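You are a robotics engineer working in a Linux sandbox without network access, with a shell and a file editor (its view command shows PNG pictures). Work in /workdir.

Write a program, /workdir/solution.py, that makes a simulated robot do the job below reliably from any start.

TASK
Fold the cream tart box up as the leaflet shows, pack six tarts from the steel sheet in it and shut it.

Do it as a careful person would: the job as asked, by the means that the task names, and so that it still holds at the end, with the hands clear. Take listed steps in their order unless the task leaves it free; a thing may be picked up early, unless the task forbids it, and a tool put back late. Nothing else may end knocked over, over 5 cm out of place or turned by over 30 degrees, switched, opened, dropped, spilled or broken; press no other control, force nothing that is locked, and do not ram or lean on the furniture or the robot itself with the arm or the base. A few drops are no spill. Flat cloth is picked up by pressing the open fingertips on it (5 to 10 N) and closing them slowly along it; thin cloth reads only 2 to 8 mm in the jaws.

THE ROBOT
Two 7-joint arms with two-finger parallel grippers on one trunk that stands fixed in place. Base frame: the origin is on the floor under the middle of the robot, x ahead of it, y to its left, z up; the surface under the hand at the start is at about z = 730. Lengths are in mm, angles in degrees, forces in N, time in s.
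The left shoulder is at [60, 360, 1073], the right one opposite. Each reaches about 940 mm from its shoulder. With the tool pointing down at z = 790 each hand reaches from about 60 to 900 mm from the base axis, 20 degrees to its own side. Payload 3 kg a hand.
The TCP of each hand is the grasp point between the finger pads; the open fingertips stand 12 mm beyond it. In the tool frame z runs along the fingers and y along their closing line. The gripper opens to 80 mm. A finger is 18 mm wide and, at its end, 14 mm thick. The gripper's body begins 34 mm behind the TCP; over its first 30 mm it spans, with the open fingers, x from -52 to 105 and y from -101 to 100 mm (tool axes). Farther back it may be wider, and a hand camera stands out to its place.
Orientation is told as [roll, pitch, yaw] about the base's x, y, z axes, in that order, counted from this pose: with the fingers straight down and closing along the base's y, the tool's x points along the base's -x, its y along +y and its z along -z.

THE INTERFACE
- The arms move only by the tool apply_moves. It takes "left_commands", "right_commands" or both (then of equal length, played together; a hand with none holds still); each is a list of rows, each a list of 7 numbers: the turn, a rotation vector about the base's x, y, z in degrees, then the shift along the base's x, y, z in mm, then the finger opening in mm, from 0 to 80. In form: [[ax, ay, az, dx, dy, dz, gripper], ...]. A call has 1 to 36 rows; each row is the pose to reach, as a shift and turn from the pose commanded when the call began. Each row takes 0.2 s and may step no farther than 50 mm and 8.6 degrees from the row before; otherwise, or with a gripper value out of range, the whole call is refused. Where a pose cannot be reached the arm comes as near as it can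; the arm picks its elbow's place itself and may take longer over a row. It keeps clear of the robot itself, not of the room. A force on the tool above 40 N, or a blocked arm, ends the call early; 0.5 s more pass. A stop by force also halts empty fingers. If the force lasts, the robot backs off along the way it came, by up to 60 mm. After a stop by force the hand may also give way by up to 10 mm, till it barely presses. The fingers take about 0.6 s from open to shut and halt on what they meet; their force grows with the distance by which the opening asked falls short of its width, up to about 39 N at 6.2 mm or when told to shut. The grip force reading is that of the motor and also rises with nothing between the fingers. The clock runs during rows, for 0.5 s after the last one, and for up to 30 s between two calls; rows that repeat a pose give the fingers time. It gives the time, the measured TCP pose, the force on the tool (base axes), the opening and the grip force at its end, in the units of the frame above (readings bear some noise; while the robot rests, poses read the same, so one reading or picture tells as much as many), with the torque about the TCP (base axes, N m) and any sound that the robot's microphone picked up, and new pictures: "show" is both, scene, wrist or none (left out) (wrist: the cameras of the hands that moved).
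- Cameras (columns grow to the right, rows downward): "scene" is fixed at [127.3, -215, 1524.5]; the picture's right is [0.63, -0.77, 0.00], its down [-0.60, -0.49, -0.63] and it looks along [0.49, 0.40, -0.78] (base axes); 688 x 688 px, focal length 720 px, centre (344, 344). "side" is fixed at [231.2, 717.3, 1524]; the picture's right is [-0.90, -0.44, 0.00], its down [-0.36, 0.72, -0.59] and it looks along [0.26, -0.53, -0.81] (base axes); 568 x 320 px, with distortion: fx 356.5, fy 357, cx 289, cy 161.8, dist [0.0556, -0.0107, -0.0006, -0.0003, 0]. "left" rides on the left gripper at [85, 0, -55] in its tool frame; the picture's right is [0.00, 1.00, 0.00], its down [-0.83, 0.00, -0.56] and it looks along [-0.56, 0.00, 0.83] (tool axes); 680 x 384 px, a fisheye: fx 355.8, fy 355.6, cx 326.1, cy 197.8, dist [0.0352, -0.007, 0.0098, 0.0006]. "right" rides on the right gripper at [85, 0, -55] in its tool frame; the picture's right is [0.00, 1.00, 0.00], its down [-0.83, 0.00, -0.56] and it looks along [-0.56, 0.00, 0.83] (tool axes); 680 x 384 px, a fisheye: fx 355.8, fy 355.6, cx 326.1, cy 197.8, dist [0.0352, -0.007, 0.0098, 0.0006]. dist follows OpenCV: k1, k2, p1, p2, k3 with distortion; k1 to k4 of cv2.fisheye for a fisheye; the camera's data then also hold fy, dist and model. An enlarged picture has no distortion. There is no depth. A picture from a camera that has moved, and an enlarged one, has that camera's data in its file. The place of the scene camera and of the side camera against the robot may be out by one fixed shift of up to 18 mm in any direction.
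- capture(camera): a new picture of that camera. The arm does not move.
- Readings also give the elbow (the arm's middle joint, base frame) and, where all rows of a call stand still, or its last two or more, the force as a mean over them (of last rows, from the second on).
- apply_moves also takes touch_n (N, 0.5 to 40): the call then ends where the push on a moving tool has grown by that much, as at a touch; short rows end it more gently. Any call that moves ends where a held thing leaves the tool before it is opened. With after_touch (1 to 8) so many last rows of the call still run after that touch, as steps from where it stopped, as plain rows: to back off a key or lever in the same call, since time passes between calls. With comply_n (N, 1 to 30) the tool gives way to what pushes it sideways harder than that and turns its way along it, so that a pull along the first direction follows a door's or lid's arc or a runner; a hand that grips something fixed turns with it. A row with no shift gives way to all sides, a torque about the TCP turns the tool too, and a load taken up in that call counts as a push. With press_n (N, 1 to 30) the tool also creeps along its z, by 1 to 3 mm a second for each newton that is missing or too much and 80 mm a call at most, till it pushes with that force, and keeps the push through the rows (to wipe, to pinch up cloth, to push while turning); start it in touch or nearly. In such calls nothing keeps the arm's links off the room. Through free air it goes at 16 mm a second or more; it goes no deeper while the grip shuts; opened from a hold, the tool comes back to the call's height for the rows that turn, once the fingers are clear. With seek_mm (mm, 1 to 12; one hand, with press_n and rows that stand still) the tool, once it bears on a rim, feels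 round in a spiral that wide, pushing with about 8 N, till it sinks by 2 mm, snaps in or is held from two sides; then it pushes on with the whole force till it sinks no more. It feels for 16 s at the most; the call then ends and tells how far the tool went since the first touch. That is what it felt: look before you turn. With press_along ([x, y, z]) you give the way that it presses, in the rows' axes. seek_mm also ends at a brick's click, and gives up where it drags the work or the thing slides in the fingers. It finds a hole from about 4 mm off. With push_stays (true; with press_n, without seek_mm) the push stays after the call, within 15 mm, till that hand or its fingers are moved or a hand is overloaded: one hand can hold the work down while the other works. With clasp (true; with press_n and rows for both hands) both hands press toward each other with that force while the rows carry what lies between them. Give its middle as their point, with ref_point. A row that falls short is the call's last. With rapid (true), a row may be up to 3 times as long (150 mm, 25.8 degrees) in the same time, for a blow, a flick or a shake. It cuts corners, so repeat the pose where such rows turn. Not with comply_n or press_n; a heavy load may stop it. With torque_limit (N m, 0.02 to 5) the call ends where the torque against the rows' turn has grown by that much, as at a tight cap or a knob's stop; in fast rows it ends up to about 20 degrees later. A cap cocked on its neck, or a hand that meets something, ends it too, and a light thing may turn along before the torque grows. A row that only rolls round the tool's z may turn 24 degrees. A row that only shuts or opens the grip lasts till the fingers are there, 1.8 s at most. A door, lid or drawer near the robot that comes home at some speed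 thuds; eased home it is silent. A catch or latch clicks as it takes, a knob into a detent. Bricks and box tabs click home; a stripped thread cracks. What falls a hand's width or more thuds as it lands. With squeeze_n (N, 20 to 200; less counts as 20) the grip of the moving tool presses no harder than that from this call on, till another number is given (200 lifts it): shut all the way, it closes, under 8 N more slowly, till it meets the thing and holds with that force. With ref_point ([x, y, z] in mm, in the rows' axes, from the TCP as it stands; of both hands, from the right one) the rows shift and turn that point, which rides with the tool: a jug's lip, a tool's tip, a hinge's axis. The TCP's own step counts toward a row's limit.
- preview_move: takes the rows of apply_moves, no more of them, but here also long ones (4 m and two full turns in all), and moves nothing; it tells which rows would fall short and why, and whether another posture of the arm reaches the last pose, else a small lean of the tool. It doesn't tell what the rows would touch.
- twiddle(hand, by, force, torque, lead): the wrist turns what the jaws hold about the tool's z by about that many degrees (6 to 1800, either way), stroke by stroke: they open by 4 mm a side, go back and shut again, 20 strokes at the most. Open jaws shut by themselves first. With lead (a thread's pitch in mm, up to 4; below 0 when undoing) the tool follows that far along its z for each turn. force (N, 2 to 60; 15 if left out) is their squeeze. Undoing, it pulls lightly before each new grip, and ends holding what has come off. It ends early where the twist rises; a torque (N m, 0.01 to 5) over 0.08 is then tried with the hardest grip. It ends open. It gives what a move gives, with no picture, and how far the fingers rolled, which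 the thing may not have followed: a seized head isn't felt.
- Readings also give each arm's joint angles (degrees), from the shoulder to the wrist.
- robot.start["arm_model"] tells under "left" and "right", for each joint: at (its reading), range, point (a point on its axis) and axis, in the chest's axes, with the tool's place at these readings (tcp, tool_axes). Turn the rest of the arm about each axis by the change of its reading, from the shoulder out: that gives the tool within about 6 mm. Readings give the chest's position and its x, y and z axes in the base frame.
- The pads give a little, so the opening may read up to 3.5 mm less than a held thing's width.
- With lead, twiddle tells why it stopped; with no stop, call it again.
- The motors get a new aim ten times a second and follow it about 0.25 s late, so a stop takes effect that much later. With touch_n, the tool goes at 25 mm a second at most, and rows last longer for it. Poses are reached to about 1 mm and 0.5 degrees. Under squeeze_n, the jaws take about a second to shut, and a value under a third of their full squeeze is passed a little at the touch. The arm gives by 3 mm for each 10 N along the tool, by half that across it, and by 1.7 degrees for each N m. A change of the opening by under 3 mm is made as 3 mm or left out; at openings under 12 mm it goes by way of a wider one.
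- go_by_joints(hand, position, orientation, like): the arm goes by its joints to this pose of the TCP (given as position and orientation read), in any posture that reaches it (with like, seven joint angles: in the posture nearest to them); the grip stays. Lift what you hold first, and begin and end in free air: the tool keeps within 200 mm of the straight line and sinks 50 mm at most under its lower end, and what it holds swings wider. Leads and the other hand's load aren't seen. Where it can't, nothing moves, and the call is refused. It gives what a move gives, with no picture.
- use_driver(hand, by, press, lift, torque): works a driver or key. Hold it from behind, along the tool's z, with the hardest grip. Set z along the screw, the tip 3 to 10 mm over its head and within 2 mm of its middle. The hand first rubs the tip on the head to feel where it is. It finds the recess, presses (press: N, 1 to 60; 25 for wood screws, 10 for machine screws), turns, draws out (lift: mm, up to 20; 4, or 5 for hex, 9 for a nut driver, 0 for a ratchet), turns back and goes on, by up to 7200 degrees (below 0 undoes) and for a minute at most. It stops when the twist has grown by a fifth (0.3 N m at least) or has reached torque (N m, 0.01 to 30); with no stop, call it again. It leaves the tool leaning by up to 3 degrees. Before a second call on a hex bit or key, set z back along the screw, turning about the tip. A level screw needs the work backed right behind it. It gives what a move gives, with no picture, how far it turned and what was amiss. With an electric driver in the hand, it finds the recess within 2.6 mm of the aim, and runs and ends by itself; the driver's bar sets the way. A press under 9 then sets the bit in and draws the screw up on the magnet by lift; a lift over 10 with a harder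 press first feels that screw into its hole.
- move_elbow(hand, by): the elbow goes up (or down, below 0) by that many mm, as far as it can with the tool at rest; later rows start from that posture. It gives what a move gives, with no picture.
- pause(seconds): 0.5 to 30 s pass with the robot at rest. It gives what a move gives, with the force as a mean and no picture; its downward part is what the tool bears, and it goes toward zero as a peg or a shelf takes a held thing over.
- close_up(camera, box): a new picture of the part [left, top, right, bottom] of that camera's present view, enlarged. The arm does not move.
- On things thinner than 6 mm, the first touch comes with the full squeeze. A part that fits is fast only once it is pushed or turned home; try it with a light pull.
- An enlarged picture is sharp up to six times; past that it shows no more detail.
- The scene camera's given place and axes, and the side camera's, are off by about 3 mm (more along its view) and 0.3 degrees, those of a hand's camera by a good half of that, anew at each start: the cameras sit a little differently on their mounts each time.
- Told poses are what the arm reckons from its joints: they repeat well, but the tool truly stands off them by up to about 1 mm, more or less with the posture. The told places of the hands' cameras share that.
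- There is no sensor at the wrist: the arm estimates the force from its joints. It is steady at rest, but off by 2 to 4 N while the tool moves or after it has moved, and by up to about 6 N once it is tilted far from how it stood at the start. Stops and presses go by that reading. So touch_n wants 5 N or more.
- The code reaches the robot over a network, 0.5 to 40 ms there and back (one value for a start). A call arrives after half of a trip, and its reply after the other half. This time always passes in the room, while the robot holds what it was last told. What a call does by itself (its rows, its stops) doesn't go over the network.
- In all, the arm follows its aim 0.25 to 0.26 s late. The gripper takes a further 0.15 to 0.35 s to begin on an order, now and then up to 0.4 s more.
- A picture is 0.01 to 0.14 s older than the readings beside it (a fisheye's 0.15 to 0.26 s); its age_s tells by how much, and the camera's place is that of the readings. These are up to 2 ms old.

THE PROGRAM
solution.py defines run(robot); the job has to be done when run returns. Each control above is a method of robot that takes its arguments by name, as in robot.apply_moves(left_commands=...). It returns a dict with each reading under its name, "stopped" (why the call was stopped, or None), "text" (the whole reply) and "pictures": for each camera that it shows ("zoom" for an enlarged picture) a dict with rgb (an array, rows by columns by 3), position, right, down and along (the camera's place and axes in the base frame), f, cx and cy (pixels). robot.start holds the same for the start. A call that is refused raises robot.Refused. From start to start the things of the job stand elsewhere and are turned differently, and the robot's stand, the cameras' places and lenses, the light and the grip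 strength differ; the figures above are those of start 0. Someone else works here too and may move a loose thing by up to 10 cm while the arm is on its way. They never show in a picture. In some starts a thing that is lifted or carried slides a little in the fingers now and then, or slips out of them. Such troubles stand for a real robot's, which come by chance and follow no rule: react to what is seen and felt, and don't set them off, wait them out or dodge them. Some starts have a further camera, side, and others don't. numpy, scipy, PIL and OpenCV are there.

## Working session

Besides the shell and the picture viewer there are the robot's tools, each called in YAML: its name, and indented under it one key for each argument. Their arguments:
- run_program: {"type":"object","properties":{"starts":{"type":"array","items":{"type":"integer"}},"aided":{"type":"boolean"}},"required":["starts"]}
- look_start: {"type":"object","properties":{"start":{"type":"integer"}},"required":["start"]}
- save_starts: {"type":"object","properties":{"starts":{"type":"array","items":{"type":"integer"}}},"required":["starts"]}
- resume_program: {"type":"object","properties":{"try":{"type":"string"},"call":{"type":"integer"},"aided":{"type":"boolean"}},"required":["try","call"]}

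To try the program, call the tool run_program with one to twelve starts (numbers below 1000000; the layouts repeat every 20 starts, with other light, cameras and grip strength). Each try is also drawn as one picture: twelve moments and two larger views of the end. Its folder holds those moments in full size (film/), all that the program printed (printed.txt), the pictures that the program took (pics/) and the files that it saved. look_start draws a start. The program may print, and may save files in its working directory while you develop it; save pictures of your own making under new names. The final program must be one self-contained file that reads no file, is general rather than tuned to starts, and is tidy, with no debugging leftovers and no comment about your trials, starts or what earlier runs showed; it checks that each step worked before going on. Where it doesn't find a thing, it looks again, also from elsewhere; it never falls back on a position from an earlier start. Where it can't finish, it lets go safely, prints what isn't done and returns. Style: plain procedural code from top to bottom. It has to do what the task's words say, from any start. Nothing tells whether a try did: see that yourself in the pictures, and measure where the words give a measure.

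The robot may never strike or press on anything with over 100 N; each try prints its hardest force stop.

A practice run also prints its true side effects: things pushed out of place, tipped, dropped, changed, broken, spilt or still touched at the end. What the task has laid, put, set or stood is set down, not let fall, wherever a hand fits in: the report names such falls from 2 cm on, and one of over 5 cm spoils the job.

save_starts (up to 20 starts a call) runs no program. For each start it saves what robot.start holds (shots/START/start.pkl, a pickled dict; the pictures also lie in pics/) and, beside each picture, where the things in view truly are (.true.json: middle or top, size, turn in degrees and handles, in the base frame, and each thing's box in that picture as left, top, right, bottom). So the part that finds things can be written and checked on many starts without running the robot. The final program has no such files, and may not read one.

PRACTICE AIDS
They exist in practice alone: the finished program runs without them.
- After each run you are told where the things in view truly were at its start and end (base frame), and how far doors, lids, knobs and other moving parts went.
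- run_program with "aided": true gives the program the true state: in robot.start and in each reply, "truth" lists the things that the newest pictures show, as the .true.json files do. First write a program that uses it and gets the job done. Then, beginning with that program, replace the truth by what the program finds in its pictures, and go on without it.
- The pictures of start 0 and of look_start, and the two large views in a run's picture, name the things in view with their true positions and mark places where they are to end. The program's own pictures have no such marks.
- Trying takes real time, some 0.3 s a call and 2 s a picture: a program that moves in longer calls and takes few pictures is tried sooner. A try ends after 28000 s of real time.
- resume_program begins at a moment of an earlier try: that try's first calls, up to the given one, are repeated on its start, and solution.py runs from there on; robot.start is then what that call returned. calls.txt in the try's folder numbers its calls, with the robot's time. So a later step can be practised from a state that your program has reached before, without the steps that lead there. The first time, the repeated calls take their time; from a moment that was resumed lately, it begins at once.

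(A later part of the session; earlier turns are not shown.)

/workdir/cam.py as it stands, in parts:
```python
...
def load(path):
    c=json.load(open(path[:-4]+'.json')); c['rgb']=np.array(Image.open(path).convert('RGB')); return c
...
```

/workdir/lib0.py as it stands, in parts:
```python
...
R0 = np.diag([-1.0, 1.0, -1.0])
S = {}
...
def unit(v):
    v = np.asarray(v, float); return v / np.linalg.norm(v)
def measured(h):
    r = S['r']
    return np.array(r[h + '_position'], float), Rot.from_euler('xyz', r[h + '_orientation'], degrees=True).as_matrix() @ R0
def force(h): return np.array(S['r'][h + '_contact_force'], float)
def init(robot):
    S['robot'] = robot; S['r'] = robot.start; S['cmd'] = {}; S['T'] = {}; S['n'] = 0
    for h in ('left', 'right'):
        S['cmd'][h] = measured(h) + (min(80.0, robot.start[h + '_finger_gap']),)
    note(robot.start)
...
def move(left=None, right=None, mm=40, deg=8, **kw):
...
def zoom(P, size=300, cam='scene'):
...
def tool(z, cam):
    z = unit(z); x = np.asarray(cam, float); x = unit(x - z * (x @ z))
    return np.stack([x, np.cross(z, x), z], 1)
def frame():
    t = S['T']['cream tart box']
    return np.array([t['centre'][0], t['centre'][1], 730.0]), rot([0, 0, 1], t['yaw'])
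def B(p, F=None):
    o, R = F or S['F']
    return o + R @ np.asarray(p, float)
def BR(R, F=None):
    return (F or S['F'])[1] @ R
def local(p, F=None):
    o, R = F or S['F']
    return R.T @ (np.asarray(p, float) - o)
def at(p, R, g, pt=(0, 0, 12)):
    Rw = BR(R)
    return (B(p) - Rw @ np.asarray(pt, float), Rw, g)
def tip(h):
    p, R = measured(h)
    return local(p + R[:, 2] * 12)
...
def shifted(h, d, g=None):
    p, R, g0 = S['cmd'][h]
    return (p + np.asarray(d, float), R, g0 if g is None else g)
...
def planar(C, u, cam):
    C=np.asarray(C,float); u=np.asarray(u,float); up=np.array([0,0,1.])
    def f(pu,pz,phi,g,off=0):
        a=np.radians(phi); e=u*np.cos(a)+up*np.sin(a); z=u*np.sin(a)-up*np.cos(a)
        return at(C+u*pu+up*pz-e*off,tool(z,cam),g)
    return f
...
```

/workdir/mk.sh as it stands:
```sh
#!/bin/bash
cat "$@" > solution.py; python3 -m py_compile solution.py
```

View /workdir/runs/024_start8/strip.png

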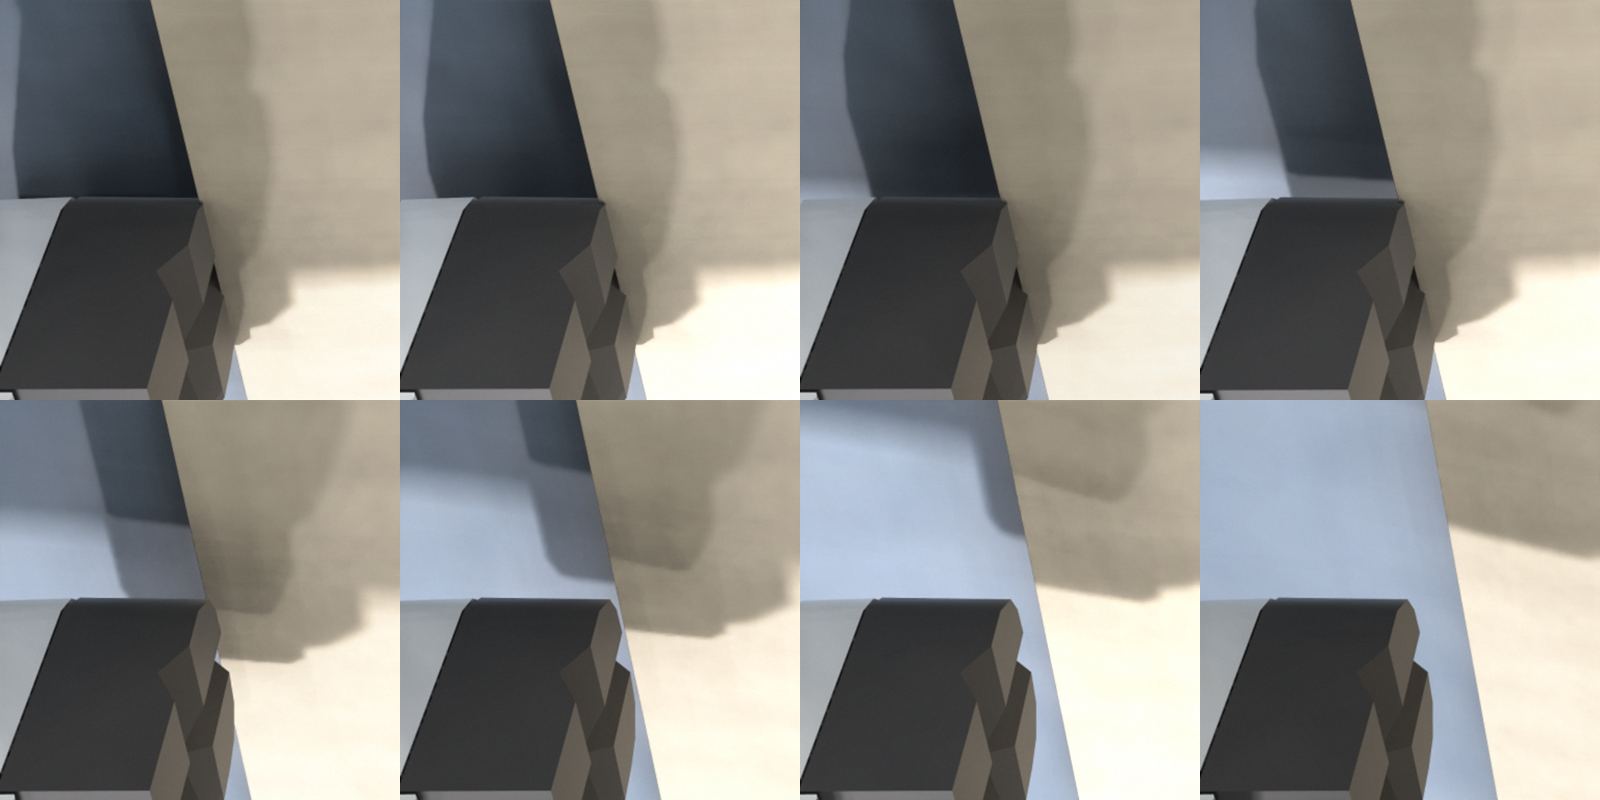

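```bash
cd /workdir && cat > e10.py <<'EOF'
def trial(h,a,press,dg,dt=0,flap=('left side',[-91.5,0,0],[-1,0,0],[0,1,0],45)):
    name,C,u,cam,L=flap
    zoom(B([0,0,0]),300); S['F']=frame()
    f=planar(C,u,cam); Z=np.array(C)+np.array(u)*20
    g=L+a-14; c=L-g/2-1; t0=-np.degrees(2.9/(g+14))+dt; z0=2.9-g/2*np.radians(-t0)
    side=np.sign(f(0,0,0,0)[1][:,1]@BR(np.eye(3))@np.array(u))
    move(left=[f(c+6,40,t0,g)])
    move(left=[f(c+6,6,t0,g)],mm=10)
    move(left=[f(c+6,z0+.7,t0,g),f(c,z0+.7,t0,g),f(c,z0-press,t0,g)],mm=1.5)
    gc=g-dg
    move(left=[shifted(h,[0,0,0],gc)]*2)
    ua=c-g/2-14
    def st(th):
        t=np.radians(th); bu,bz=a+L*np.cos(t),L*np.sin(t)
        phi=np.degrees(np.arctan2(bz,bu))+t0
        p=f(ua,2.9-press,phi,g,-g/2-14) if phi>0 else f(ua+14,2.9-press,phi,g,-g/2)
        return (p[0],p[1],gc)
    t1=0; s='a%d p%d dg%.1f C%.1f:'%(a,press,dg,S['r']['left_finger_force'])
    for t in (5,7,9,11,13,15,17,20,24,28,34):
        move(left=[st(th) for th in np.arange(t1+1,t+.01,1)],mm=10); t1=t
        zoom(B(Z),200)
        p,R=measured(h); g1=S['r']['left_finger_gap']; th=S['T'][name]['now']
        s+=' %.1f(%.1f,%.1f)'%(th,S['r']['left_finger_force'],local(p+R@[0,side*g1/2,12])[2]-L*np.sin(np.radians(th)))
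        if S['r']['left_finger_force']<1: break
    print(s)
    move(left=[shifted(h,[0,0,12])],mm=3)
    move(left=[shifted(h,[0,0,0],gc+10),shifted(h,[0,0,30],gc+10)],mm=20)
    return th>10
def run(robot):
    init(robot); S['F']=frame()
    h='left'
    move(right=[(np.array([450,-350,1050.]),R0,80)])
    for a,press,dg in [(22,9,7),(22,7,5),(45,9,7),(45,5,3.6)]:
        if trial(h,a,press,dg): break
EOF
./mk.sh lib0.py e10.py
```

```text
(no output)
```

run_program:
  starts: [8]
  aided: true

```text
start 8: the program ran to its end; ended at 68 s after 63 calls; force stops 1, the hardest at 44 N; side effects: none; picture: runs/025_start8/film.png
truly, at the start (base frame, mm): cream tart box middle [452.0, 268.0, 731.0], turned 6.0 degrees; tart middle [439.0, -108.0, 744.0], turned 159.0 degrees; cream tart box inside top [452.0, 270.0, 733.0], turned 6.0 degrees; tart middle [374.0, -27.0, 744.0], turned 84.0 degrees; tart middle [447.0, -34.0, 744.0], turned 134.0 degrees; tart middle [367.0, -101.0, 744.0], turned 109.0 degrees; tart middle [512.0, -115.0, 744.0], turned -151.0 degrees; tart middle [520.0, -42.0, 744.0], turned -176.0 degrees; steel sheet middle [443.0, -71.0, 734.0], turned -96.0 degrees; cream tart box back wall middle [441.0, 367.0, 731.0], turned to -0.0 degrees (shut 90.0, open 0.0); cream tart box right side middle [565.0, 281.0, 731.0], turned to 0.0 degrees (shut 90.0, open 0.0); cream tart box right back ear middle [554.0, 379.0, 731.0], turned to 0.0 degrees (shut 90.0, open 0.0); basket middle [505.0, -325.0, 748.0], turned -90.0 degrees; cream tart box front wall middle [463.0, 170.0, 731.0], turned to -0.0 degrees (shut 90.0, open 0.0); cream tart box lid middle [431.0, 460.0, 731.0], turned to 0.0 degrees (shut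 90.0, open 0.0); cream tart box left side middle [338.0, 256.0, 731.0], turned to 0.0 degrees (shut 90.0, open 0.0)
truly, at the end (base frame, mm): cream tart box middle [466.0, 272.0, 732.0], turned 7.0 degrees; tart middle [439.0, -108.0, 744.0], turned 159.0 degrees; cream tart box inside top [466.0, 274.0, 733.0], turned 7.0 degrees; tart middle [374.0, -27.0, 744.0], turned 84.0 degrees; tart middle [447.0, -34.0, 744.0], turned 134.0 degrees; tart middle [367.0, -101.0, 744.0], turned 109.0 degrees; tart middle [512.0, -115.0, 744.0], turned -151.0 degrees; tart middle [520.0, -42.0, 744.0], turned -176.0 degrees; cream tart box left side middle [352.0, 258.0, 732.0], turned to 1.2 degrees (shut 90.0, open 0.0); cream tart box left back ear middle [341.0, 356.0, 732.0], turned to 0.1 degrees (shut 90.0, open 0.0); cream tart box left front ear middle [365.0, 157.0, 732.0], turned to 0.0 degrees (shut 90.0, open 0.0); cream tart box front wall middle [478.0, 174.0, 732.0], turned to 0.1 degrees (shut 90.0, open 0.0); cream tart box back wall middle [454.0, 371.0, 732.0], turned to -0.0 degrees (shut 90.0, open 0.0); cream tart box wall top middle [481.0, 148.0, 732.0], turned to -0.0 degrees (shut 90.0, open 0.0); cream tart box inner wall middle [484.0, 123.0, 732.0], turned to -0.0 degrees (shut 90.0, open 0.0); cream tart box left lid wing middle [339.0, 454.0, 732.0], turned to 0.0 degrees (shut 90.0, open 0.0)
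truly, parts that move: cream tart box back wall turns from 90 (shut) to 0 (open) degrees: -0 at the start, -0 to 0.1 on the way, -0 at the end; cream tart box right side turns from 90 (shut) to 0 (open) degrees: 0 at the start, 0 to 0 on the way, 0 at the end; cream tart box right back ear turns from 90 (shut) to 0 (open) degrees: 0 at the start, 0 to 0 on the way, 0 at the end; cream tart box front wall turns from 90 (shut) to 0 (open) degrees: -0 at the start, -0 to 0.1 on the way, 0.1 at the end; cream tart box lid turns from 90 (shut) to 0 (open) degrees: 0 at the start, 0 to 0 on the way, 0 at the end; cream tart box left side turns from 90 (shut) to 0 (open) degrees: 0 at the start, 0 to 13.9 on the way, 1.2 at the end; cream tart box right front ear turns from 90 (shut) to 0 (open) degrees: -0 at the start, -0 to -0 on the way, -0 at the end; cream tart box left back ear turns from 90 (shut) to 0 (open) degrees: 0 at the start, 0 to 0.1 on the way, 0.1 at the end
a22 p9 dg7.0 C10.9: 2.2(9.3,0.3) 3.9(9.6,0.5) 5.5(9.2,0.5) 6.9(8.7,0.3) 8.4(8.5,0.7) 10.3(8.4,0.5) 11.8(8.0,0.6) 13.9(7.3,0.7) 0.1(0.0,13.8)
a22 p7 dg5.0 C6.1: 2.6(5.0,0.5) 4.0(5.1,0.6) 5.0(4.6,1.2) 1.0(0.1,5.2)
RESYNC left [-0.   0.   9.3] stopped in row 14 (left hand): the force on the tool passed its limit at 44 N (the readings are from after the stop); the commanded pose is now the measured one
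a45 p9 dg7.0 C0.1: 1.1(0.1,0.8)
a45 p5 dg3.6 C4.8: 3.0(2.5,0.5) 4.1(3.2,0.6) 1.2(0.1,4.1)
```

```bash
cd /workdir && python3 -c "
import json,glob
for s in range(20):
    T={}
    for f in glob.glob('shots/%d/pics/*.true.json'%s):
        d=json.load(open(f)); d=d if isinstance(d,list) else d.get('things',d)
        for t in d: T.setdefault(t['name'],t)
    o=[]
    for n in ('cream tart box','steel sheet','leaflet','basket'):
        t=T.get(n)
        if t: o.append('%s(%d,%d)y%d'%(n.split()[-1][:4],t['centre'][0],t['centre'][1],t['yaw']))
    print(s,' '.join(o),[n for n in T if not n.startswith('cream') and n not in('tart','steel sheet','leaflet','basket')])
print(T['leaflet'],T['steel sheet'])
"; ls pics
```

```text
0 box(540,284)y-22 shee(554,-16)y-86 bask(605,-275)y-90 []
1 box(488,308)y43 leaf(765,374)y-91 bask(505,-275)y-90 []
2 box(468,257)y-9 []
3 box(471,222)y-12 shee(398,-71)y93 leaf(774,266)y-81 bask(455,-325)y-90 []
4 box(412,183)y9 shee(545,-149)y77 leaf(738,290)y-89 bask(505,-375)y-90 []
5 box(411,174)y-2 shee(475,-119)y81 leaf(703,292)y-96 bask(455,-375)y-90 []
6 box(495,252)y2 shee(574,-66)y82 leaf(848,227)y-92 bask(555,-325)y-90 []
7 box(440,117)y17 shee(445,-155)y-78 bask(505,-425)y-90 []
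8 box(452,268)y6 shee(443,-71)y-96 bask(505,-325)y-90 []
9 box(487,224)y27 leaf(766,275)y-95 []
10 box(468,238)y32 shee(468,-64)y108 bask(455,-325)y-90 []
11 box(600,180)y7 shee(561,-102)y-88 bask(555,-375)y-90 []
12 box(513,264)y-26 []
13 box(538,154)y34 leaf(817,35)y-89 bask(455,-425)y-90 []
14 box(545,260)y-30 shee(636,-47)y-106 bask(605,-325)y-90 []
15 box(402,233)y-4 leaf(726,234)y-95 bask(455,-375)y-90 []
16 box(480,106)y11 []
17 box(511,65)y25 []
18 box(543,277)y11 shee(609,-75)y-14 bask(555,-325)y-90 []
19 box(542,249)y26 []
a.png
all0.png
all1.png
blank.png
leaf0.png
leaf1.png
tops.pngTraceback (most recent call last):
  File "<string>", line 13, in <module>
    print(T['leaflet'],T['steel sheet'])
          ~^^^^^^^^^^^
KeyError: 'leaflet'
```

View /workdir/pics/tops.png

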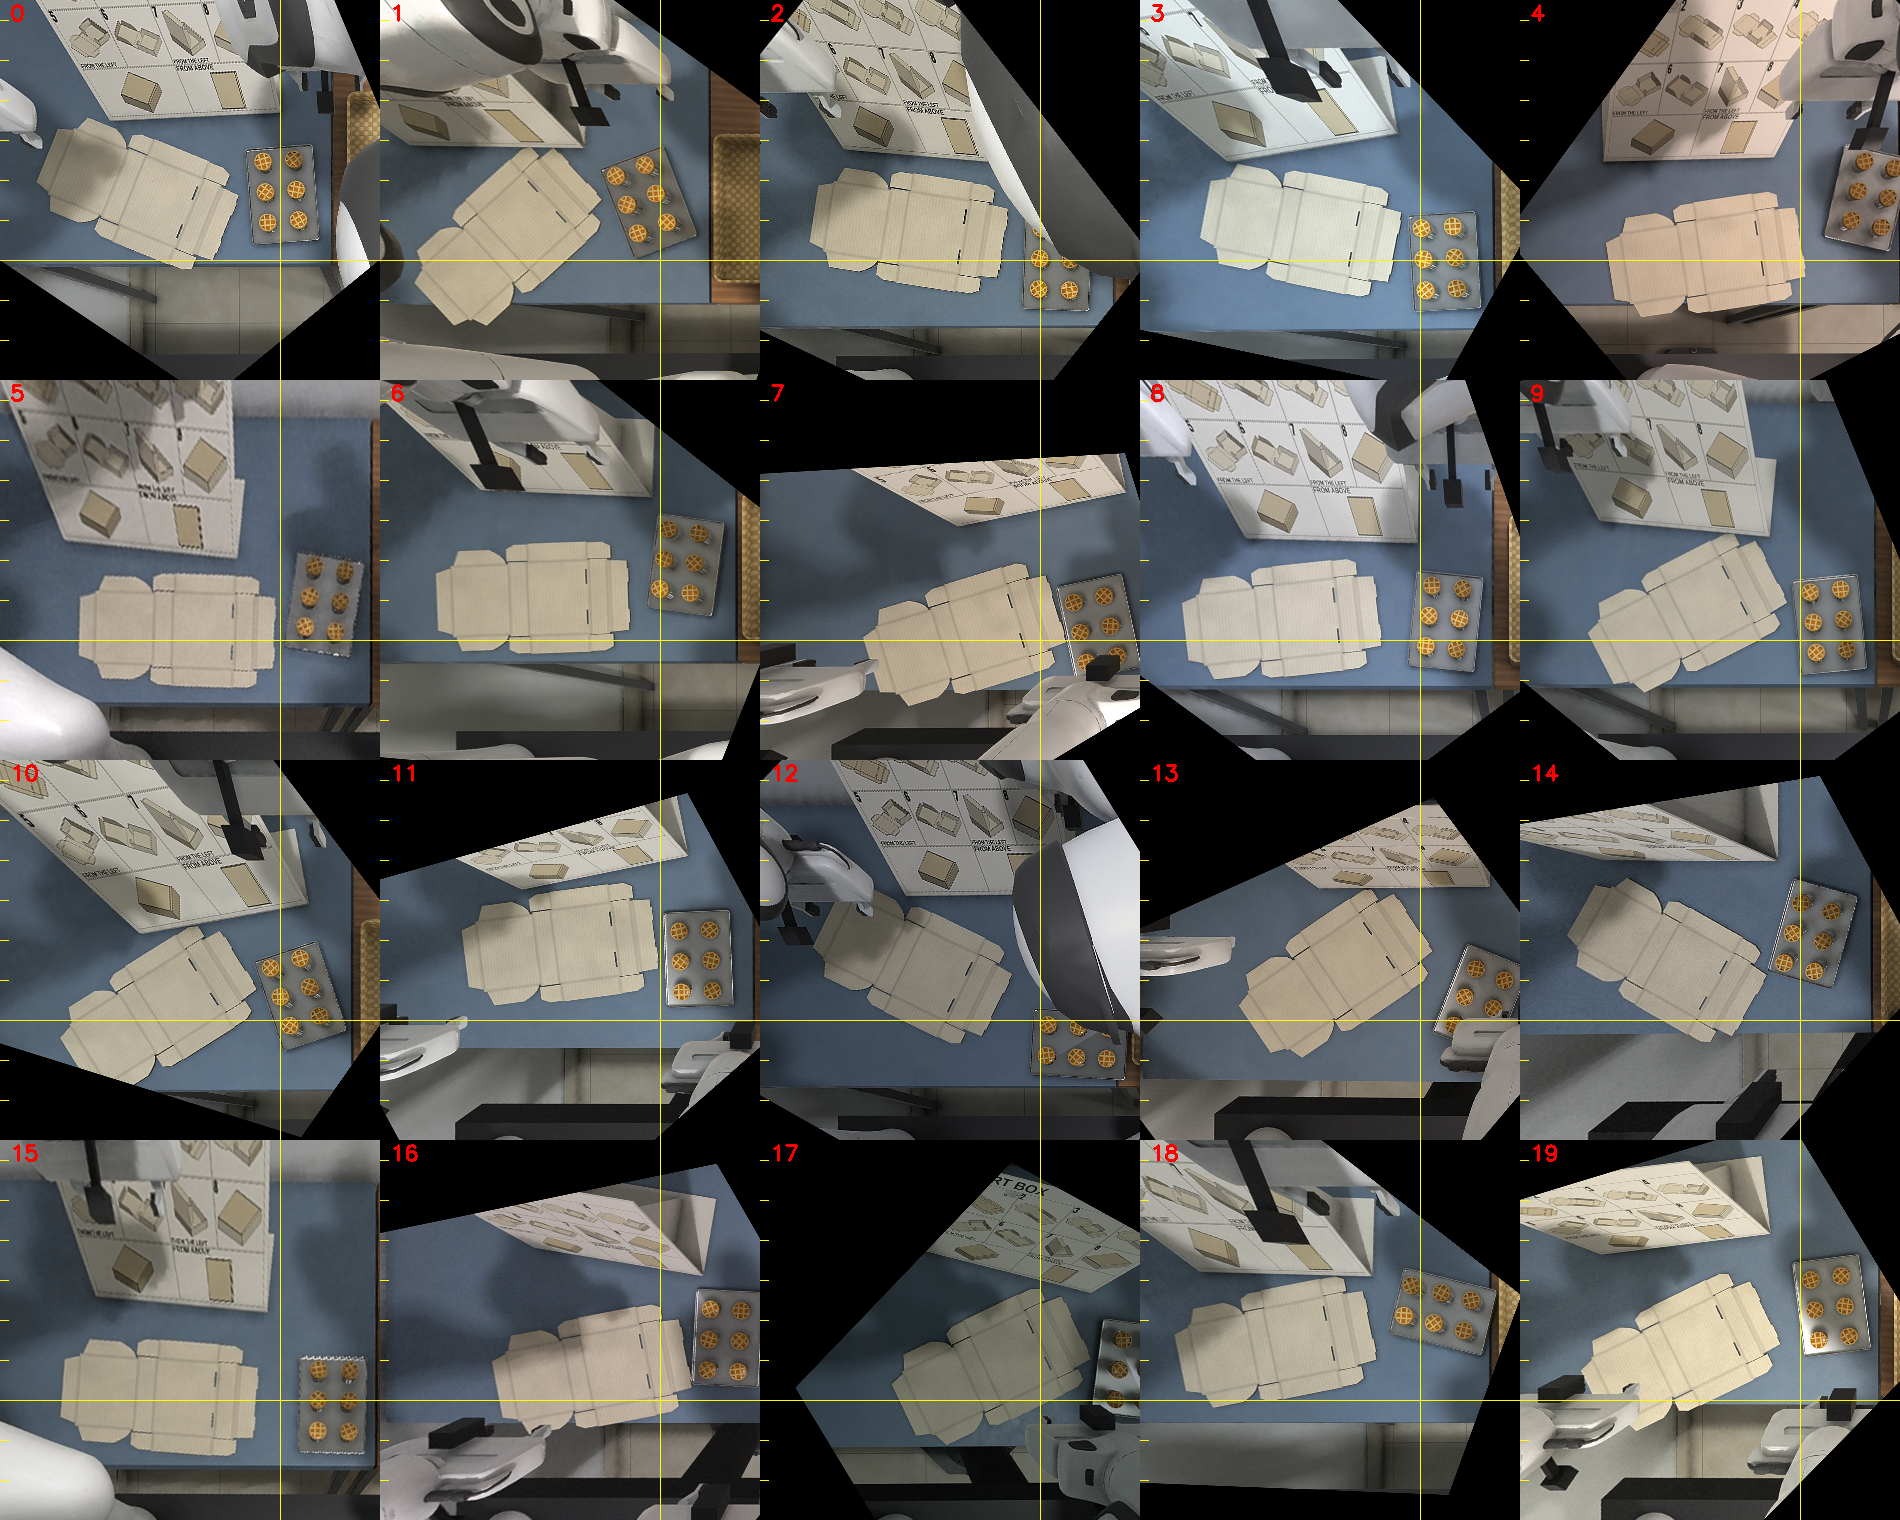

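```bash
cd /workdir && cat > e11.py <<'EOF'
def run(robot):
    init(robot); S['F']=(np.array([480,120,900.]),np.eye(3))
    def ln(toward,deg,cam):
        c=unit(toward); z=-c*np.sin(np.radians(deg))-np.array([0,0,1.])*np.cos(np.radians(deg))
        return tool(z,cam)
    move(left=[at([0,200,60],R0,0)],right=[at([0,-300,60],R0,0)])
    first=True
    for nm,Rl,Rr in [
        ('L camx- 0 / R camx- 0',ln([0,1,0],0,[-1,0,0]),ln([0,-1,0],0,[-1,0,0])),
        ('L cam+y 0 / R cam-y 0',ln([0,1,0],0,[0,1,0]),ln([0,-1,0],0,[0,-1,0])),
        ('L cam+y 25 / R cam-y 0',ln([0,1,0],25,[0,1,0]),ln([0,-1,0],0,[0,-1,0])),
        ('L cam+y 25 / R camx- 0',ln([0,1,0],25,[0,1,0]),ln([0,-1,0],0,[-1,0,0])),
        ('L cam+y 25 / R cam-y 25',ln([0,1,0],25,[0,1,0]),ln([0,-1,0],25,[0,-1,0])),
        ('L cam-y 45 / R cam-y 0',ln([0,1,0],45,[0,-1,0]),ln([0,-1,0],0,[0,-1,0])),
        ('L cam-y 45 / R camx- 0',ln([0,1,0],45,[0,-1,0]),ln([0,-1,0],0,[-1,0,0])),
        ('L cam-y 45 / R camx- -25',ln([0,1,0],45,[0,-1,0]),ln([0,-1,0],-25,[-1,0,0])),
        ('L cam-y 45 / R cam-y 25',ln([0,1,0],45,[0,-1,0]),ln([0,-1,0],25,[0,-1,0])),
        ]:
        move(right=[at([0,-300,0],S['cmd']['right'][1],0)])
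        move(left=[at([0,100,0],Rl,0)],right=[at([0,-300,0],Rr,0)])
        r=move(right=[at([0,-160,0],Rr,0)])
        r=move(right=[at([0,70,0],Rr,0)],mm=10,show='none')
        print(nm,'dist %.0f'%np.linalg.norm(tip('left')-tip('right')),tip('left'),tip('right'),[l for l in r['text'].split('\n') if 'short' in l or 'stop' in l][:2] if first else '')
        first=False
EOF
./mk.sh lib0.py e11.py
```

```text
(no output)
```

run_program:
  starts: [6]

```text
start 6: the program ran to its end; ended at 95 s after 37 calls; force stops 2, the hardest at 53 N; side effects: none; picture: runs/026_start6/film.png
truly, at the start (base frame, mm): cream tart box middle [495.0, 252.0, 731.0], turned 2.0 degrees; tart middle [569.0, -103.0, 744.0], turned -48.0 degrees; cream tart box inside top [495.0, 253.0, 733.0], turned 2.0 degrees; tart middle [506.0, -19.0, 744.0], turned 27.0 degrees; tart middle [579.0, -29.0, 744.0], turned -23.0 degrees; tart middle [651.0, -39.0, 744.0], turned -73.0 degrees; tart middle [496.0, -93.0, 744.0], turned 2.0 degrees; tart middle [641.0, -113.0, 744.0], turned -98.0 degrees; steel sheet middle [574.0, -66.0, 734.0], turned 82.0 degrees; cream tart box right back ear middle [605.0, 354.0, 731.0], turned to 0.0 degrees (shut 90.0, open 0.0); cream tart box back wall middle [491.0, 351.0, 731.0], turned to -0.0 degrees (shut 90.0, open 0.0); cream tart box right lid wing middle [592.0, 451.0, 731.0], turned to 0.0 degrees (shut 90.0, open 0.0); basket middle [555.0, -325.0, 748.0], turned -90.0 degrees; cream tart box right side middle [609.0, 256.0, 731.0], turned to 0.0 degrees (shut 90.0, open 0.0); cream tart box lid middle [488.0, 445.0, 731.0], turned to 0.0 degrees (shut 90.0, open 0.0); leaflet middle [848.0, 227.0, 863.0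], turned -92.0 degrees
truly, at the end (base frame, mm): cream tart box middle [495.0, 252.0, 731.0], turned 2.0 degrees; tart middle [569.0, -103.0, 744.0], turned -48.0 degrees; cream tart box inside top [495.0, 253.0, 733.0], turned 2.0 degrees; tart middle [506.0, -19.0, 744.0], turned 27.0 degrees; tart middle [579.0, -29.0, 744.0], turned -23.0 degrees; tart middle [651.0, -39.0, 744.0], turned -73.0 degrees; tart middle [496.0, -93.0, 744.0], turned 2.0 degrees; tart middle [641.0, -113.0, 744.0], turned -98.0 degrees; cream tart box front wall middle [498.0, 152.0, 731.0], turned to -0.0 degrees (shut 90.0, open 0.0); cream tart box wall top middle [499.0, 126.0, 731.0], turned to -0.0 degrees (shut 90.0, open 0.0); cream tart box inner wall middle [500.0, 101.0, 731.0], turned to 0.0 degrees (shut 90.0, open 0.0); cream tart box left side middle [380.0, 247.0, 731.0], turned to 0.0 degrees (shut 90.0, open 0.0); cream tart box left front ear middle [384.0, 146.0, 731.0], turned to -0.0 degrees (shut 90.0, open 0.0); cream tart box back wall middle [491.0, 351.0, 731.0], turned to -0.0 degrees (shut 90.0, open 0.0); cream tart box right side middle [609.0, 256.0, 731.0], turned to 0.0 degrees (shut 90.0, open 0.0); cream tart box right front ear middle [612.0, 154.0, 731.0], turned to -0.0 degrees (shut 90.0, open 0.0)
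truly, parts that move: cream tart box right back ear turns from 90 (shut) to 0 (open) degrees: 0 at the start, 0 to 0 on the way, 0 at the end; cream tart box back wall turns from 90 (shut) to 0 (open) degrees: -0 at the start, -0 to -0 on the way, -0 at the end; cream tart box right lid wing turns from 90 (shut) to 0 (open) degrees: 0 at the start, 0 to 0 on the way, 0 at the end; cream tart box right side turns from 90 (shut) to 0 (open) degrees: 0 at the start, 0 to 0 on the way, 0 at the end; cream tart box lid turns from 90 (shut) to 0 (open) degrees: 0 at the start, 0 to 0 on the way, 0 at the end; cream tart box left back ear turns from 90 (shut) to 0 (open) degrees: 0 at the start, 0 to 0 on the way, 0 at the end; cream tart box left side turns from 90 (shut) to 0 (open) degrees: 0 at the start, 0 to 0 on the way, 0 at the end; cream tart box front wall turns from 90 (shut) to 0 (open) degrees: -0 at the start, -0 to -0 on the way, -0 at the end
L camx- 0 / R camx- 0 dist 189 [  2.8 112.4  -2.7] [  4.8 -76.8  -2.8] ['stops so far: 1, the hardest at 53 N', 'stopped in row 11 (left hand): the force on the tool passed its limit at 53 N (the readings are from after the stop) (hand on the other arm); the commanded pose is now the measured one']
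RESYNC left [ 2.4 12.9 -2.1] None
L cam+y 0 / R cam-y 0 dist 113 [  1.5 113.1  -2.2] [0.3 0.6 0.6] 
L cam+y 25 / R cam-y 0 dist 95 [  0.2 100.1   0. ] [-0.7  4.9 -0.3] 
L cam+y 25 / R camx- 0 dist 115 [  3.5 110.9   2.8] [ 3.9 -4.4 -1.8] 
L cam+y 25 / R cam-y 25 dist 38 [  2.3 109.6   1.2] [ 0.2 71.7  3.5] 
L cam-y 45 / R cam-y 0 dist 45 [  1.9 109.3   2.8] [ 0.2 64.8  3.2] 
L cam-y 45 / R camx- 0 dist 112 [  4.5 117.3   5.7] [ 0.3  5.9 -0.3] 
RESYNC left [ 4.2 16.9  5. ] None
L cam-y 45 / R camx- -25 dist 132 [  4.7 115.9   5.7] [  0.9 -15.9   0.8] 
L cam-y 45 / R cam-y 25 dist 30 [-0.1 99.9  0.1] [ 0.  70.3 -0.6]
```

```bash
cd /workdir && cat > lib1.py <<'EOF'
TH=2.9
def gap(h): return S['r'][h+'_finger_gap']
def gf(h): return S['r'][h+'_finger_force']
def look(name=None,Z=(0,0,0),size=300):
    zoom(B(Z),size)
    if name: return S['T'][name]['now']
def reframe():
    zoom(B([0,0,0]),250); S['F']=frame()
FLAPS={'left side':([-91.5,0,0],[-1,0,0],[0,1,0],45),'right side':([91.5,0,0],[1,0,0],[0,1,0],45),
 'left lid wing':([-86.6,205,0],[-1,0,0],[0,1,0],37),'right lid wing':([86.6,205,0],[1,0,0],[0,1,0],37),'lid flap':([0,264.5,0],[0,1,0],[-1,0,0],36.5)}
def grab1(h,name,a=22,press=8,bias=4,target=11,thmax=32,hover=0.5,step=4):
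    C,u,cam,L=FLAPS[name]
    f=planar(C,u,cam); Z=np.array(C)+np.array(u)*20
    g=L+a-14+4; c=L+4-g/2; t0=-np.degrees((TH-hover)/(g+10)); z0=TH-g/2*np.radians(-t0)
    move(left=[f(c,50,t0,g)])
    move(left=[f(c,5,t0,g)],mm=10)
    move(left=[f(c,z0-3,t0,g)],mm=1.5)
    gc=g; s=name+':'
    while gf(h)<2.5 and gc>g-14:
        gc-=3.3; move(left=[f(c,z0-3,t0,gc)]*2); s+=' %.1f/%.1f'%(gap(h),gf(h))
    move(left=[f(c,z0-press,t0+.5,gc),f(c-bias,z0-press,t0+.5,gc)],mm=1.5)
    s+=' | N%.0f %.1f/%.1f'%(force(h)[2],gap(h),gf(h))
    for k in range(2):
        if gf(h)<target-2:
            gc-=3.3; move(left=[shifted(h,[0,0,0],gc)]*2); s+=' %.1f/%.1f'%(gap(h),gf(h))
    g0=gap(h); a=g0+14-L; ua=c-bias-g0/2-14
    def st(th):
        t=np.radians(th); bu,bz=a+L*np.cos(t),L*np.sin(t)
        phi=np.degrees(np.arctan2(bz,bu))+t0+.5
        p=f(ua,TH-press,phi,g0,-g0/2-14) if phi>0 else f(ua+14,TH-press,phi,g0,-g0/2)
        return (p[0],p[1],gc)
    move(left=[st(th) for th in [1.5]+list(np.arange(step,thmax+.1,step))],mm=10)
    s+=' | th%.0f %.1f/%.1f'%(look(name,Z),gap(h),gf(h))
    p,R,_=S['cmd'][h]
    move(left=[shifted(h,BR(np.eye(3))@(np.array(u)*bias)+[0,0,press-1]),shifted(h,BR(np.eye(3))@(np.array(u)*bias)+[0,0,press+3])],mm=3)
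    move(left=[shifted(h,[0,0,0],gc+8),shifted(h,[0,0,50],gc+8)],mm=20)
    th=look(name,Z); print(s,'end',th)
    reframe()
    return th
EOF
cat > e12.py <<'EOF'
def run(robot):
    init(robot); S['F']=frame()
    h='left'
    move(right=[(np.array([450,-350,1050.]),R0,80)])
    for name in ('left side','left lid wing','lid flap','right lid wing','right side'):
        for k in range(2):
            if grab1(h,name)>4: break
EOF
./mk.sh lib0.py lib1.py e12.py
```

```text
(no output)
```

run_program:
  starts: [6,16]
  aided: true

```text
start 6: the program ran to its end; ended at 211 s after 138 calls; force stops 3, the hardest at 40 N; side effects: none; picture: runs/027_start6/film.png
truly, at the start (base frame, mm): cream tart box middle [495.0, 252.0, 731.0], turned 2.0 degrees; tart middle [569.0, -103.0, 744.0], turned -48.0 degrees; cream tart box inside top [495.0, 253.0, 733.0], turned 2.0 degrees; tart middle [506.0, -19.0, 744.0], turned 27.0 degrees; tart middle [579.0, -29.0, 744.0], turned -23.0 degrees; tart middle [651.0, -39.0, 744.0], turned -73.0 degrees; tart middle [496.0, -93.0, 744.0], turned 2.0 degrees; tart middle [641.0, -113.0, 744.0], turned -98.0 degrees; steel sheet middle [574.0, -66.0, 734.0], turned 82.0 degrees; cream tart box right back ear middle [605.0, 354.0, 731.0], turned to 0.0 degrees (shut 90.0, open 0.0); cream tart box back wall middle [491.0, 351.0, 731.0], turned to -0.0 degrees (shut 90.0, open 0.0); cream tart box right lid wing middle [592.0, 451.0, 731.0], turned to 0.0 degrees (shut 90.0, open 0.0); basket middle [555.0, -325.0, 748.0], turned -90.0 degrees; cream tart box right side middle [609.0, 256.0, 731.0], turned to 0.0 degrees (shut 90.0, open 0.0); cream tart box lid middle [488.0, 445.0, 731.0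], turned to 0.0 degrees (shut 90.0, open 0.0); leaflet middle [848.0, 227.0, 863.0], turned -92.0 degrees
truly, at the end (base frame, mm): cream tart box middle [505.0, 258.0, 731.0], turned 1.0 degrees; tart middle [569.0, -103.0, 744.0], turned -48.0 degrees; cream tart box inside top [505.0, 259.0, 733.0], turned 1.0 degrees; tart middle [506.0, -19.0, 744.0], turned 27.0 degrees; tart middle [579.0, -29.0, 744.0], turned -23.0 degrees; tart middle [651.0, -39.0, 744.0], turned -73.0 degrees; tart middle [496.0, -93.0, 744.0], turned 2.0 degrees; tart middle [641.0, -113.0, 744.0], turned -98.0 degrees; cream tart box right side middle [619.0, 260.0, 732.0], turned to 0.1 degrees (shut 90.0, open 0.0); cream tart box right back ear middle [617.0, 358.0, 732.0], turned to 0.3 degrees (shut 90.0, open 0.0); cream tart box right front ear middle [620.0, 158.0, 732.0], turned to 0.3 degrees (shut 90.0, open 0.0); cream tart box front wall middle [506.0, 159.0, 732.0], turned to 0.3 degrees (shut 90.0, open 0.0); cream tart box back wall middle [503.0, 357.0, 732.0], turned to 0.1 degrees (shut 90.0, open 0.0); cream tart box wall top middle [507.0, 133.0, 732.0], turned to -0.0 degrees (shut 90.0, open 0.0); cream tart box inner wall middle [507.0, 107.0, 732.0], turned to -0.0 degrees (shut 90.0, open 0.0); cream tart box right lid wing middle [606.0, 456.0, 732.0], turned to 0.1 degrees (shut 90.0, open 0.0)
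truly, parts that move: cream tart box right back ear turns from 90 (shut) to 0 (open) degrees: 0 at the start, 0 to 0.3 on the way, 0.3 at the end; cream tart box back wall turns from 90 (shut) to 0 (open) degrees: -0 at the start, -0.1 to 0.2 on the way, 0.1 at the end; cream tart box right lid wing turns from 90 (shut) to 0 (open) degrees: 0 at the start, 0 to 0.8 on the way, 0.1 at the end; cream tart box right side turns from 90 (shut) to 0 (open) degrees: 0 at the start, 0 to 1.4 on the way, 0.1 at the end; cream tart box lid turns from 90 (shut) to 0 (open) degrees: 0 at the start, 0 to 0.1 on the way, 0 at the end; cream tart box lid flap turns from 90 (shut) to 0 (open) degrees: 0 at the start, 0 to 0.7 on the way, 0.2 at the end; cream tart box left side turns from 90 (shut) to 0 (open) degrees: 0 at the start, 0 to 1.2 on the way, 1.2 at the end; cream tart box left back ear turns from 90 (shut) to 0 (open) degrees: 0 at the start, 0 to 0.2 on the way, 0.2 at the end
RESYNC left [-1.9 -0.4  8.4] stopped in row 7 (left hand): the force on the tool passed its limit at 40 N (the readings are from after the stop); the commanded pose is now the measured one
left side: 52.1/0.1 50.0/1.7 49.7/6.4 | N1 47.2/0.0 44.1/0.0 39.9/0.2 | th0 36.8/0.1 end 0.1
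RESYNC left [-0.4 -0.8  8.3] stopped in row 1 (left hand): the force on the tool passed its limit at 40 N (the readings are from after the stop); the commanded pose is now the measured one
left side: 53.2/0.1 51.8/3.5 | N24 51.8/3.5 61.2/1.5 45.1/1.7 | th1 41.6/0.1 end 1.2
left lid wing: 45.5/0.1 44.4/3.3 | N27 44.4/3.4 44.1/10.8 | th0 37.8/0.1 end 0.2
RESYNC left [-1.6  0.1  8.3] stopped in row 7 (left hand): the force on the tool passed its limit at 40 N (the readings are from after the stop); the commanded pose is now the measured one
left lid wing: 45.5/0.0 43.8/3.3 | N3 42.3/0.4 40.6/2.7 35.3/0.0 | th2 32.5/0.0 end 1.5
lid flap: 45.8/0.6 43.8/4.7 | N21 43.4/4.1 43.4/10.8 | th0 36.8/0.0 end 0.1
lid flap: 45.5/0.0 43.0/3.3 | N22 43.0/3.6 43.0/8.7 40.2/11.1 | th0 33.9/0.0 end 0.1
right lid wing: 46.5/0.9 44.4/4.0 | N17 44.4/4.1 44.1/10.8 | th0 38.1/0.0 end 0.1
right lid wing: 46.5/2.1 44.1/3.4 | N17 43.8/2.8 43.8/11.1 | th0 37.8/0.0 end 0.1
right side: 53.5/0.9 51.8/2.6 | N16 51.8/2.9 51.4/8.7 44.8/3.1 | th1 42.0/0.0 end 1.2
right side: 53.2/1.5 51.8/3.5 | N17 51.8/3.1 51.4/8.2 45.1/2.8 | th0 42.0/0.1 end 0.1

start 16: the program ran to its end; ended at 168 s after 131 calls; force stops 0; side effects: none; picture: runs/027_start16/film.png
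truly, at the start (base frame, mm): cream tart box middle [480.0, 106.0, 731.0], turned 11.0 degrees; tart middle [554.0, -132.0, 744.0], turned -18.0 degrees; cream tart box inside top [480.0, 107.0, 733.0], turned 11.0 degrees; tart middle [627.0, -136.0, 744.0], turned -68.0 degrees; tart middle [481.0, -128.0, 744.0], turned 32.0 degrees; tart middle [623.0, -210.0, 744.0], turned -93.0 degrees; tart middle [550.0, -206.0, 744.0], turned -43.0 degrees; tart middle [477.0, -202.0, 744.0], turned 7.0 degrees; cream tart box front wall middle [499.0, 8.0, 731.0], turned to -0.0 degrees (shut 90.0, open 0.0); cream tart box wall top middle [504.0, -17.0, 731.0], turned to -0.0 degrees (shut 90.0, open 0.0); cream tart box inner wall middle [509.0, -42.0, 731.0], turned to 0.0 degrees (shut 90.0, open 0.0); cream tart box left side middle [368.0, 84.0, 731.0], turned to 0.0 degrees (shut 90.0, open 0.0); cream tart box left front ear middle [387.0, -16.0, 731.0], turned to -0.0 degrees (shut 90.0, open 0.0); cream tart box right side middle [592.0, 127.0, 731.0], turned to 0.0 degrees (shut 90.0, open 0.0); cream tart box right front ear middle [611.0, 27.0, 731.0], turned to -0.0 degrees (shut 90.0, open 0.0); cream tart box back wall middle [462.0, 203.0, 731.0], turned to -0.0 degrees (shut 90.0, open 0.0)
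truly, at the end (base frame, mm): cream tart box middle [472.0, 102.0, 731.0], turned 10.0 degrees; tart middle [554.0, -133.0, 744.0], turned -18.0 degrees; cream tart box inside top [472.0, 104.0, 733.0], turned 10.0 degrees; tart middle [627.0, -136.0, 744.0], turned -68.0 degrees; tart middle [481.0, -129.0, 744.0], turned 32.0 degrees; tart middle [623.0, -210.0, 744.0], turned -93.0 degrees; tart middle [550.0, -206.0, 744.0], turned -43.0 degrees; tart middle [477.0, -203.0, 744.0], turned 7.0 degrees; cream tart box right side middle [584.0, 121.0, 732.0], turned to 0.0 degrees (shut 90.0, open 0.0); cream tart box right back ear middle [567.0, 218.0, 732.0], turned to 0.3 degrees (shut 90.0, open 0.0); cream tart box right front ear middle [601.0, 21.0, 732.0], turned to 0.0 degrees (shut 90.0, open 0.0); cream tart box front wall middle [489.0, 4.0, 732.0], turned to 0.2 degrees (shut 90.0, open 0.0); cream tart box back wall middle [455.0, 200.0, 732.0], turned to 0.0 degrees (shut 90.0, open 0.0); cream tart box wall top middle [493.0, -21.0, 732.0], turned to -0.0 degrees (shut 90.0, open 0.0); cream tart box inner wall middle [497.0, -47.0, 732.0], turned to -0.0 degrees (shut 90.0, open 0.0); cream tart box right lid wing middle [541.0, 313.0, 732.0], turned to 0.4 degrees (shut 90.0, open 0.0)
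truly, parts that move: cream tart box front wall turns from 90 (shut) to 0 (open) degrees: -0 at the start, -0 to 0.3 on the way, 0.2 at the end; cream tart box wall top turns from 90 (shut) to 0 (open) degrees: -0 at the start, -0 to -0 on the way, -0 at the end; cream tart box inner wall turns from 90 (shut) to 0 (open) degrees: 0 at the start, 0 to 0 on the way, -0 at the end; cream tart box left side turns from 90 (shut) to 0 (open) degrees: 0 at the start, 0 to 5.1 on the way, 5.1 at the end; cream tart box left front ear turns from 90 (shut) to 0 (open) degrees: -0 at the start, -0 to -0 on the way, 0 at the end; cream tart box right side turns from 90 (shut) to 0 (open) degrees: 0 at the start, 0 to 1.1 on the way, 0 at the end; cream tart box right front ear turns from 90 (shut) to 0 (open) degrees: -0 at the start, -0 to -0 on the way, 0 at the end; cream tart box back wall turns from 90 (shut) to 0 (open) degrees: -0 at the start, -0.1 to 0.1 on the way, 0 at the end
left side: 52.8/0.2 51.2/5.4 | N21 50.6/2.3 50.2/12.0 | th0 46.8/0.1 end 0.1
left side: 55.4/0.1 50.6/1.5 46.6/0.0 44.4/3.6 | N21 44.2/2.7 43.8/12.7 | th5 39.8/0.1 end 5.1
left lid wing: 47.0/4.8 | N20 46.8/5.0 45.8/16.8 | th28 43.6/7.0 end 8.3
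lid flap: 45.6/3.6 | N20 45.6/2.9 45.2/12.6 | th0 41.4/0.0 end 0.2
lid flap: 44.6/1.3 41.6/0.3 39.2/2.8 | N20 39.2/2.1 38.6/15.6 | th0 33.8/0.1 end 0.2
right lid wing: 46.2/1.2 42.4/0.6 39.6/0.7 35.6/0.1 33.6/4.7 | N16 33.6/5.1 29.6/0.5 29.0/12.9 | th0 25.2/0.0 end 0.1
right lid wing: 45.6/0.6 43.0/1.2 39.2/0.0 36.8/2.5 | N15 36.4/1.8 35.8/12.9 | th0 32.0/0.1 end 0.4
right side: 54.2/0.7 50.2/0.6 47.4/0.7 43.4/0.0 40.4/0.7 | N16 40.2/0.2 40.0/11.4 | th0 36.2/0.0 end 0.1
right side: 53.6/0.3 50.8/0.5 46.8/0.6 43.8/0.1 41.6/3.5 | N16 41.4/2.3 40.4/13.1 | th0 36.6/0.1 end 0.0
```

```bash
cd /workdir && cat > lib1.py <<'EOF'
TH=2.9
def gap(h): return S['r'][h+'_finger_gap']
def gf(h): return S['r'][h+'_finger_force']
def look(name=None,Z=(0,0,0),size=300):
    zoom(B(Z),size)
    if name: return S['T'][name]['now']
def reframe():
    zoom(B([0,0,0]),250); S['F']=frame()
def mv(h,ways,**kw): return move(**{h:ways},**kw)
def ang(*names): return '/'.join('%.0f'%S['T'][n]['now'] if n in S['T'] else '?' for n in names)
def grab(h,E,u,cam,g,phis,names,press=5.5,keep=4.5,rate=2,out=4,watch=True):
    """E: point of the edge; the outer finger comes down outside it, the inner one g further in"""
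    f=planar(E,u,cam); Z=np.array(E)
    t0=-np.degrees(TH/(g+14)); c=out-g/2; z0=TH-g/2*np.radians(-t0)
    mv(h,[f(c,60,t0,g)]); mv(h,[f(c,5,t0,g)],mm=10); mv(h,[f(c,z0-press,t0,g)],mm=1.5)
    gc=g; s=names[0]+' N%.0f:'%force(h)[2]
    while gf(h)<keep and gc>g-18:
        gc-=3.3; mv(h,[f(c,z0-press,t0,gc)]*2); s+=' %.1f/%.1f'%(gap(h),gf(h))
    g0=gap(h); ua=c-g0/2-14; s+=' |'
    def st(phi):
        p=f(ua,TH-press,phi,g0,-g0/2-14) if phi>0 else f(ua+14,TH-press,phi,g0,-g0/2)
        return (p[0],p[1],gc)
    for phi in phis:
        g0=gap(h)
        mv(h,[st(0),st(phi)] if phi==phis[0] else [st(phi)],mm=10,deg=rate)
        if watch: look(None,Z,250)
        s+=' p%d:%s(%.1f)'%(phi,ang(*names),gf(h))
        if S['r']['stopped']: break
        if gf(h)<keep and phi!=phis[-1]:
            gc-=3.3; mv(h,[st(phi)]*2); s+='>%.1f'%gf(h)
    mv(h,[shifted(h,[0,0,press+2])],mm=2)
    mv(h,[shifted(h,[0,0,8],min(80,gc+20)),shifted(h,[0,0,70],min(80,gc+20))],mm=10)
    look(None,Z,250); print(s,'end',ang(*names))
    reframe()
EOF
cat > e12.py <<'EOF'
def run(robot):
    init(robot); S['F']=frame()
    h='left'
    move(right=[(np.array([450,-350,1050.]),R0,80)])
    grab(h,[-134.4,-108,0],[-1,0,0],[0,1,0],66,(4,9,15,21,27,33),('left side','left front ear'),keep=5.5)
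    grab(h,[134.4,-108,0],[1,0,0],[0,1,0],66,(4,9,15,21,27,33),('right side','right front ear'),keep=5.5,press=7)
    grab(h,[-110,126.3,0],[0,1,0],[-1,0,0],62,(4,9,15,21,27,33),('left back ear','left side')) if S['T']['left side']['now']<3 else 0
    grab(h,[110,126.3,0],[0,1,0],[-1,0,0],62,(4,9,15,21,27,33),('right back ear','right side')) if S['T']['right side']['now']<3 else 0
EOF
./mk.sh lib0.py lib1.py e12.py
```

```text
(no output)
```

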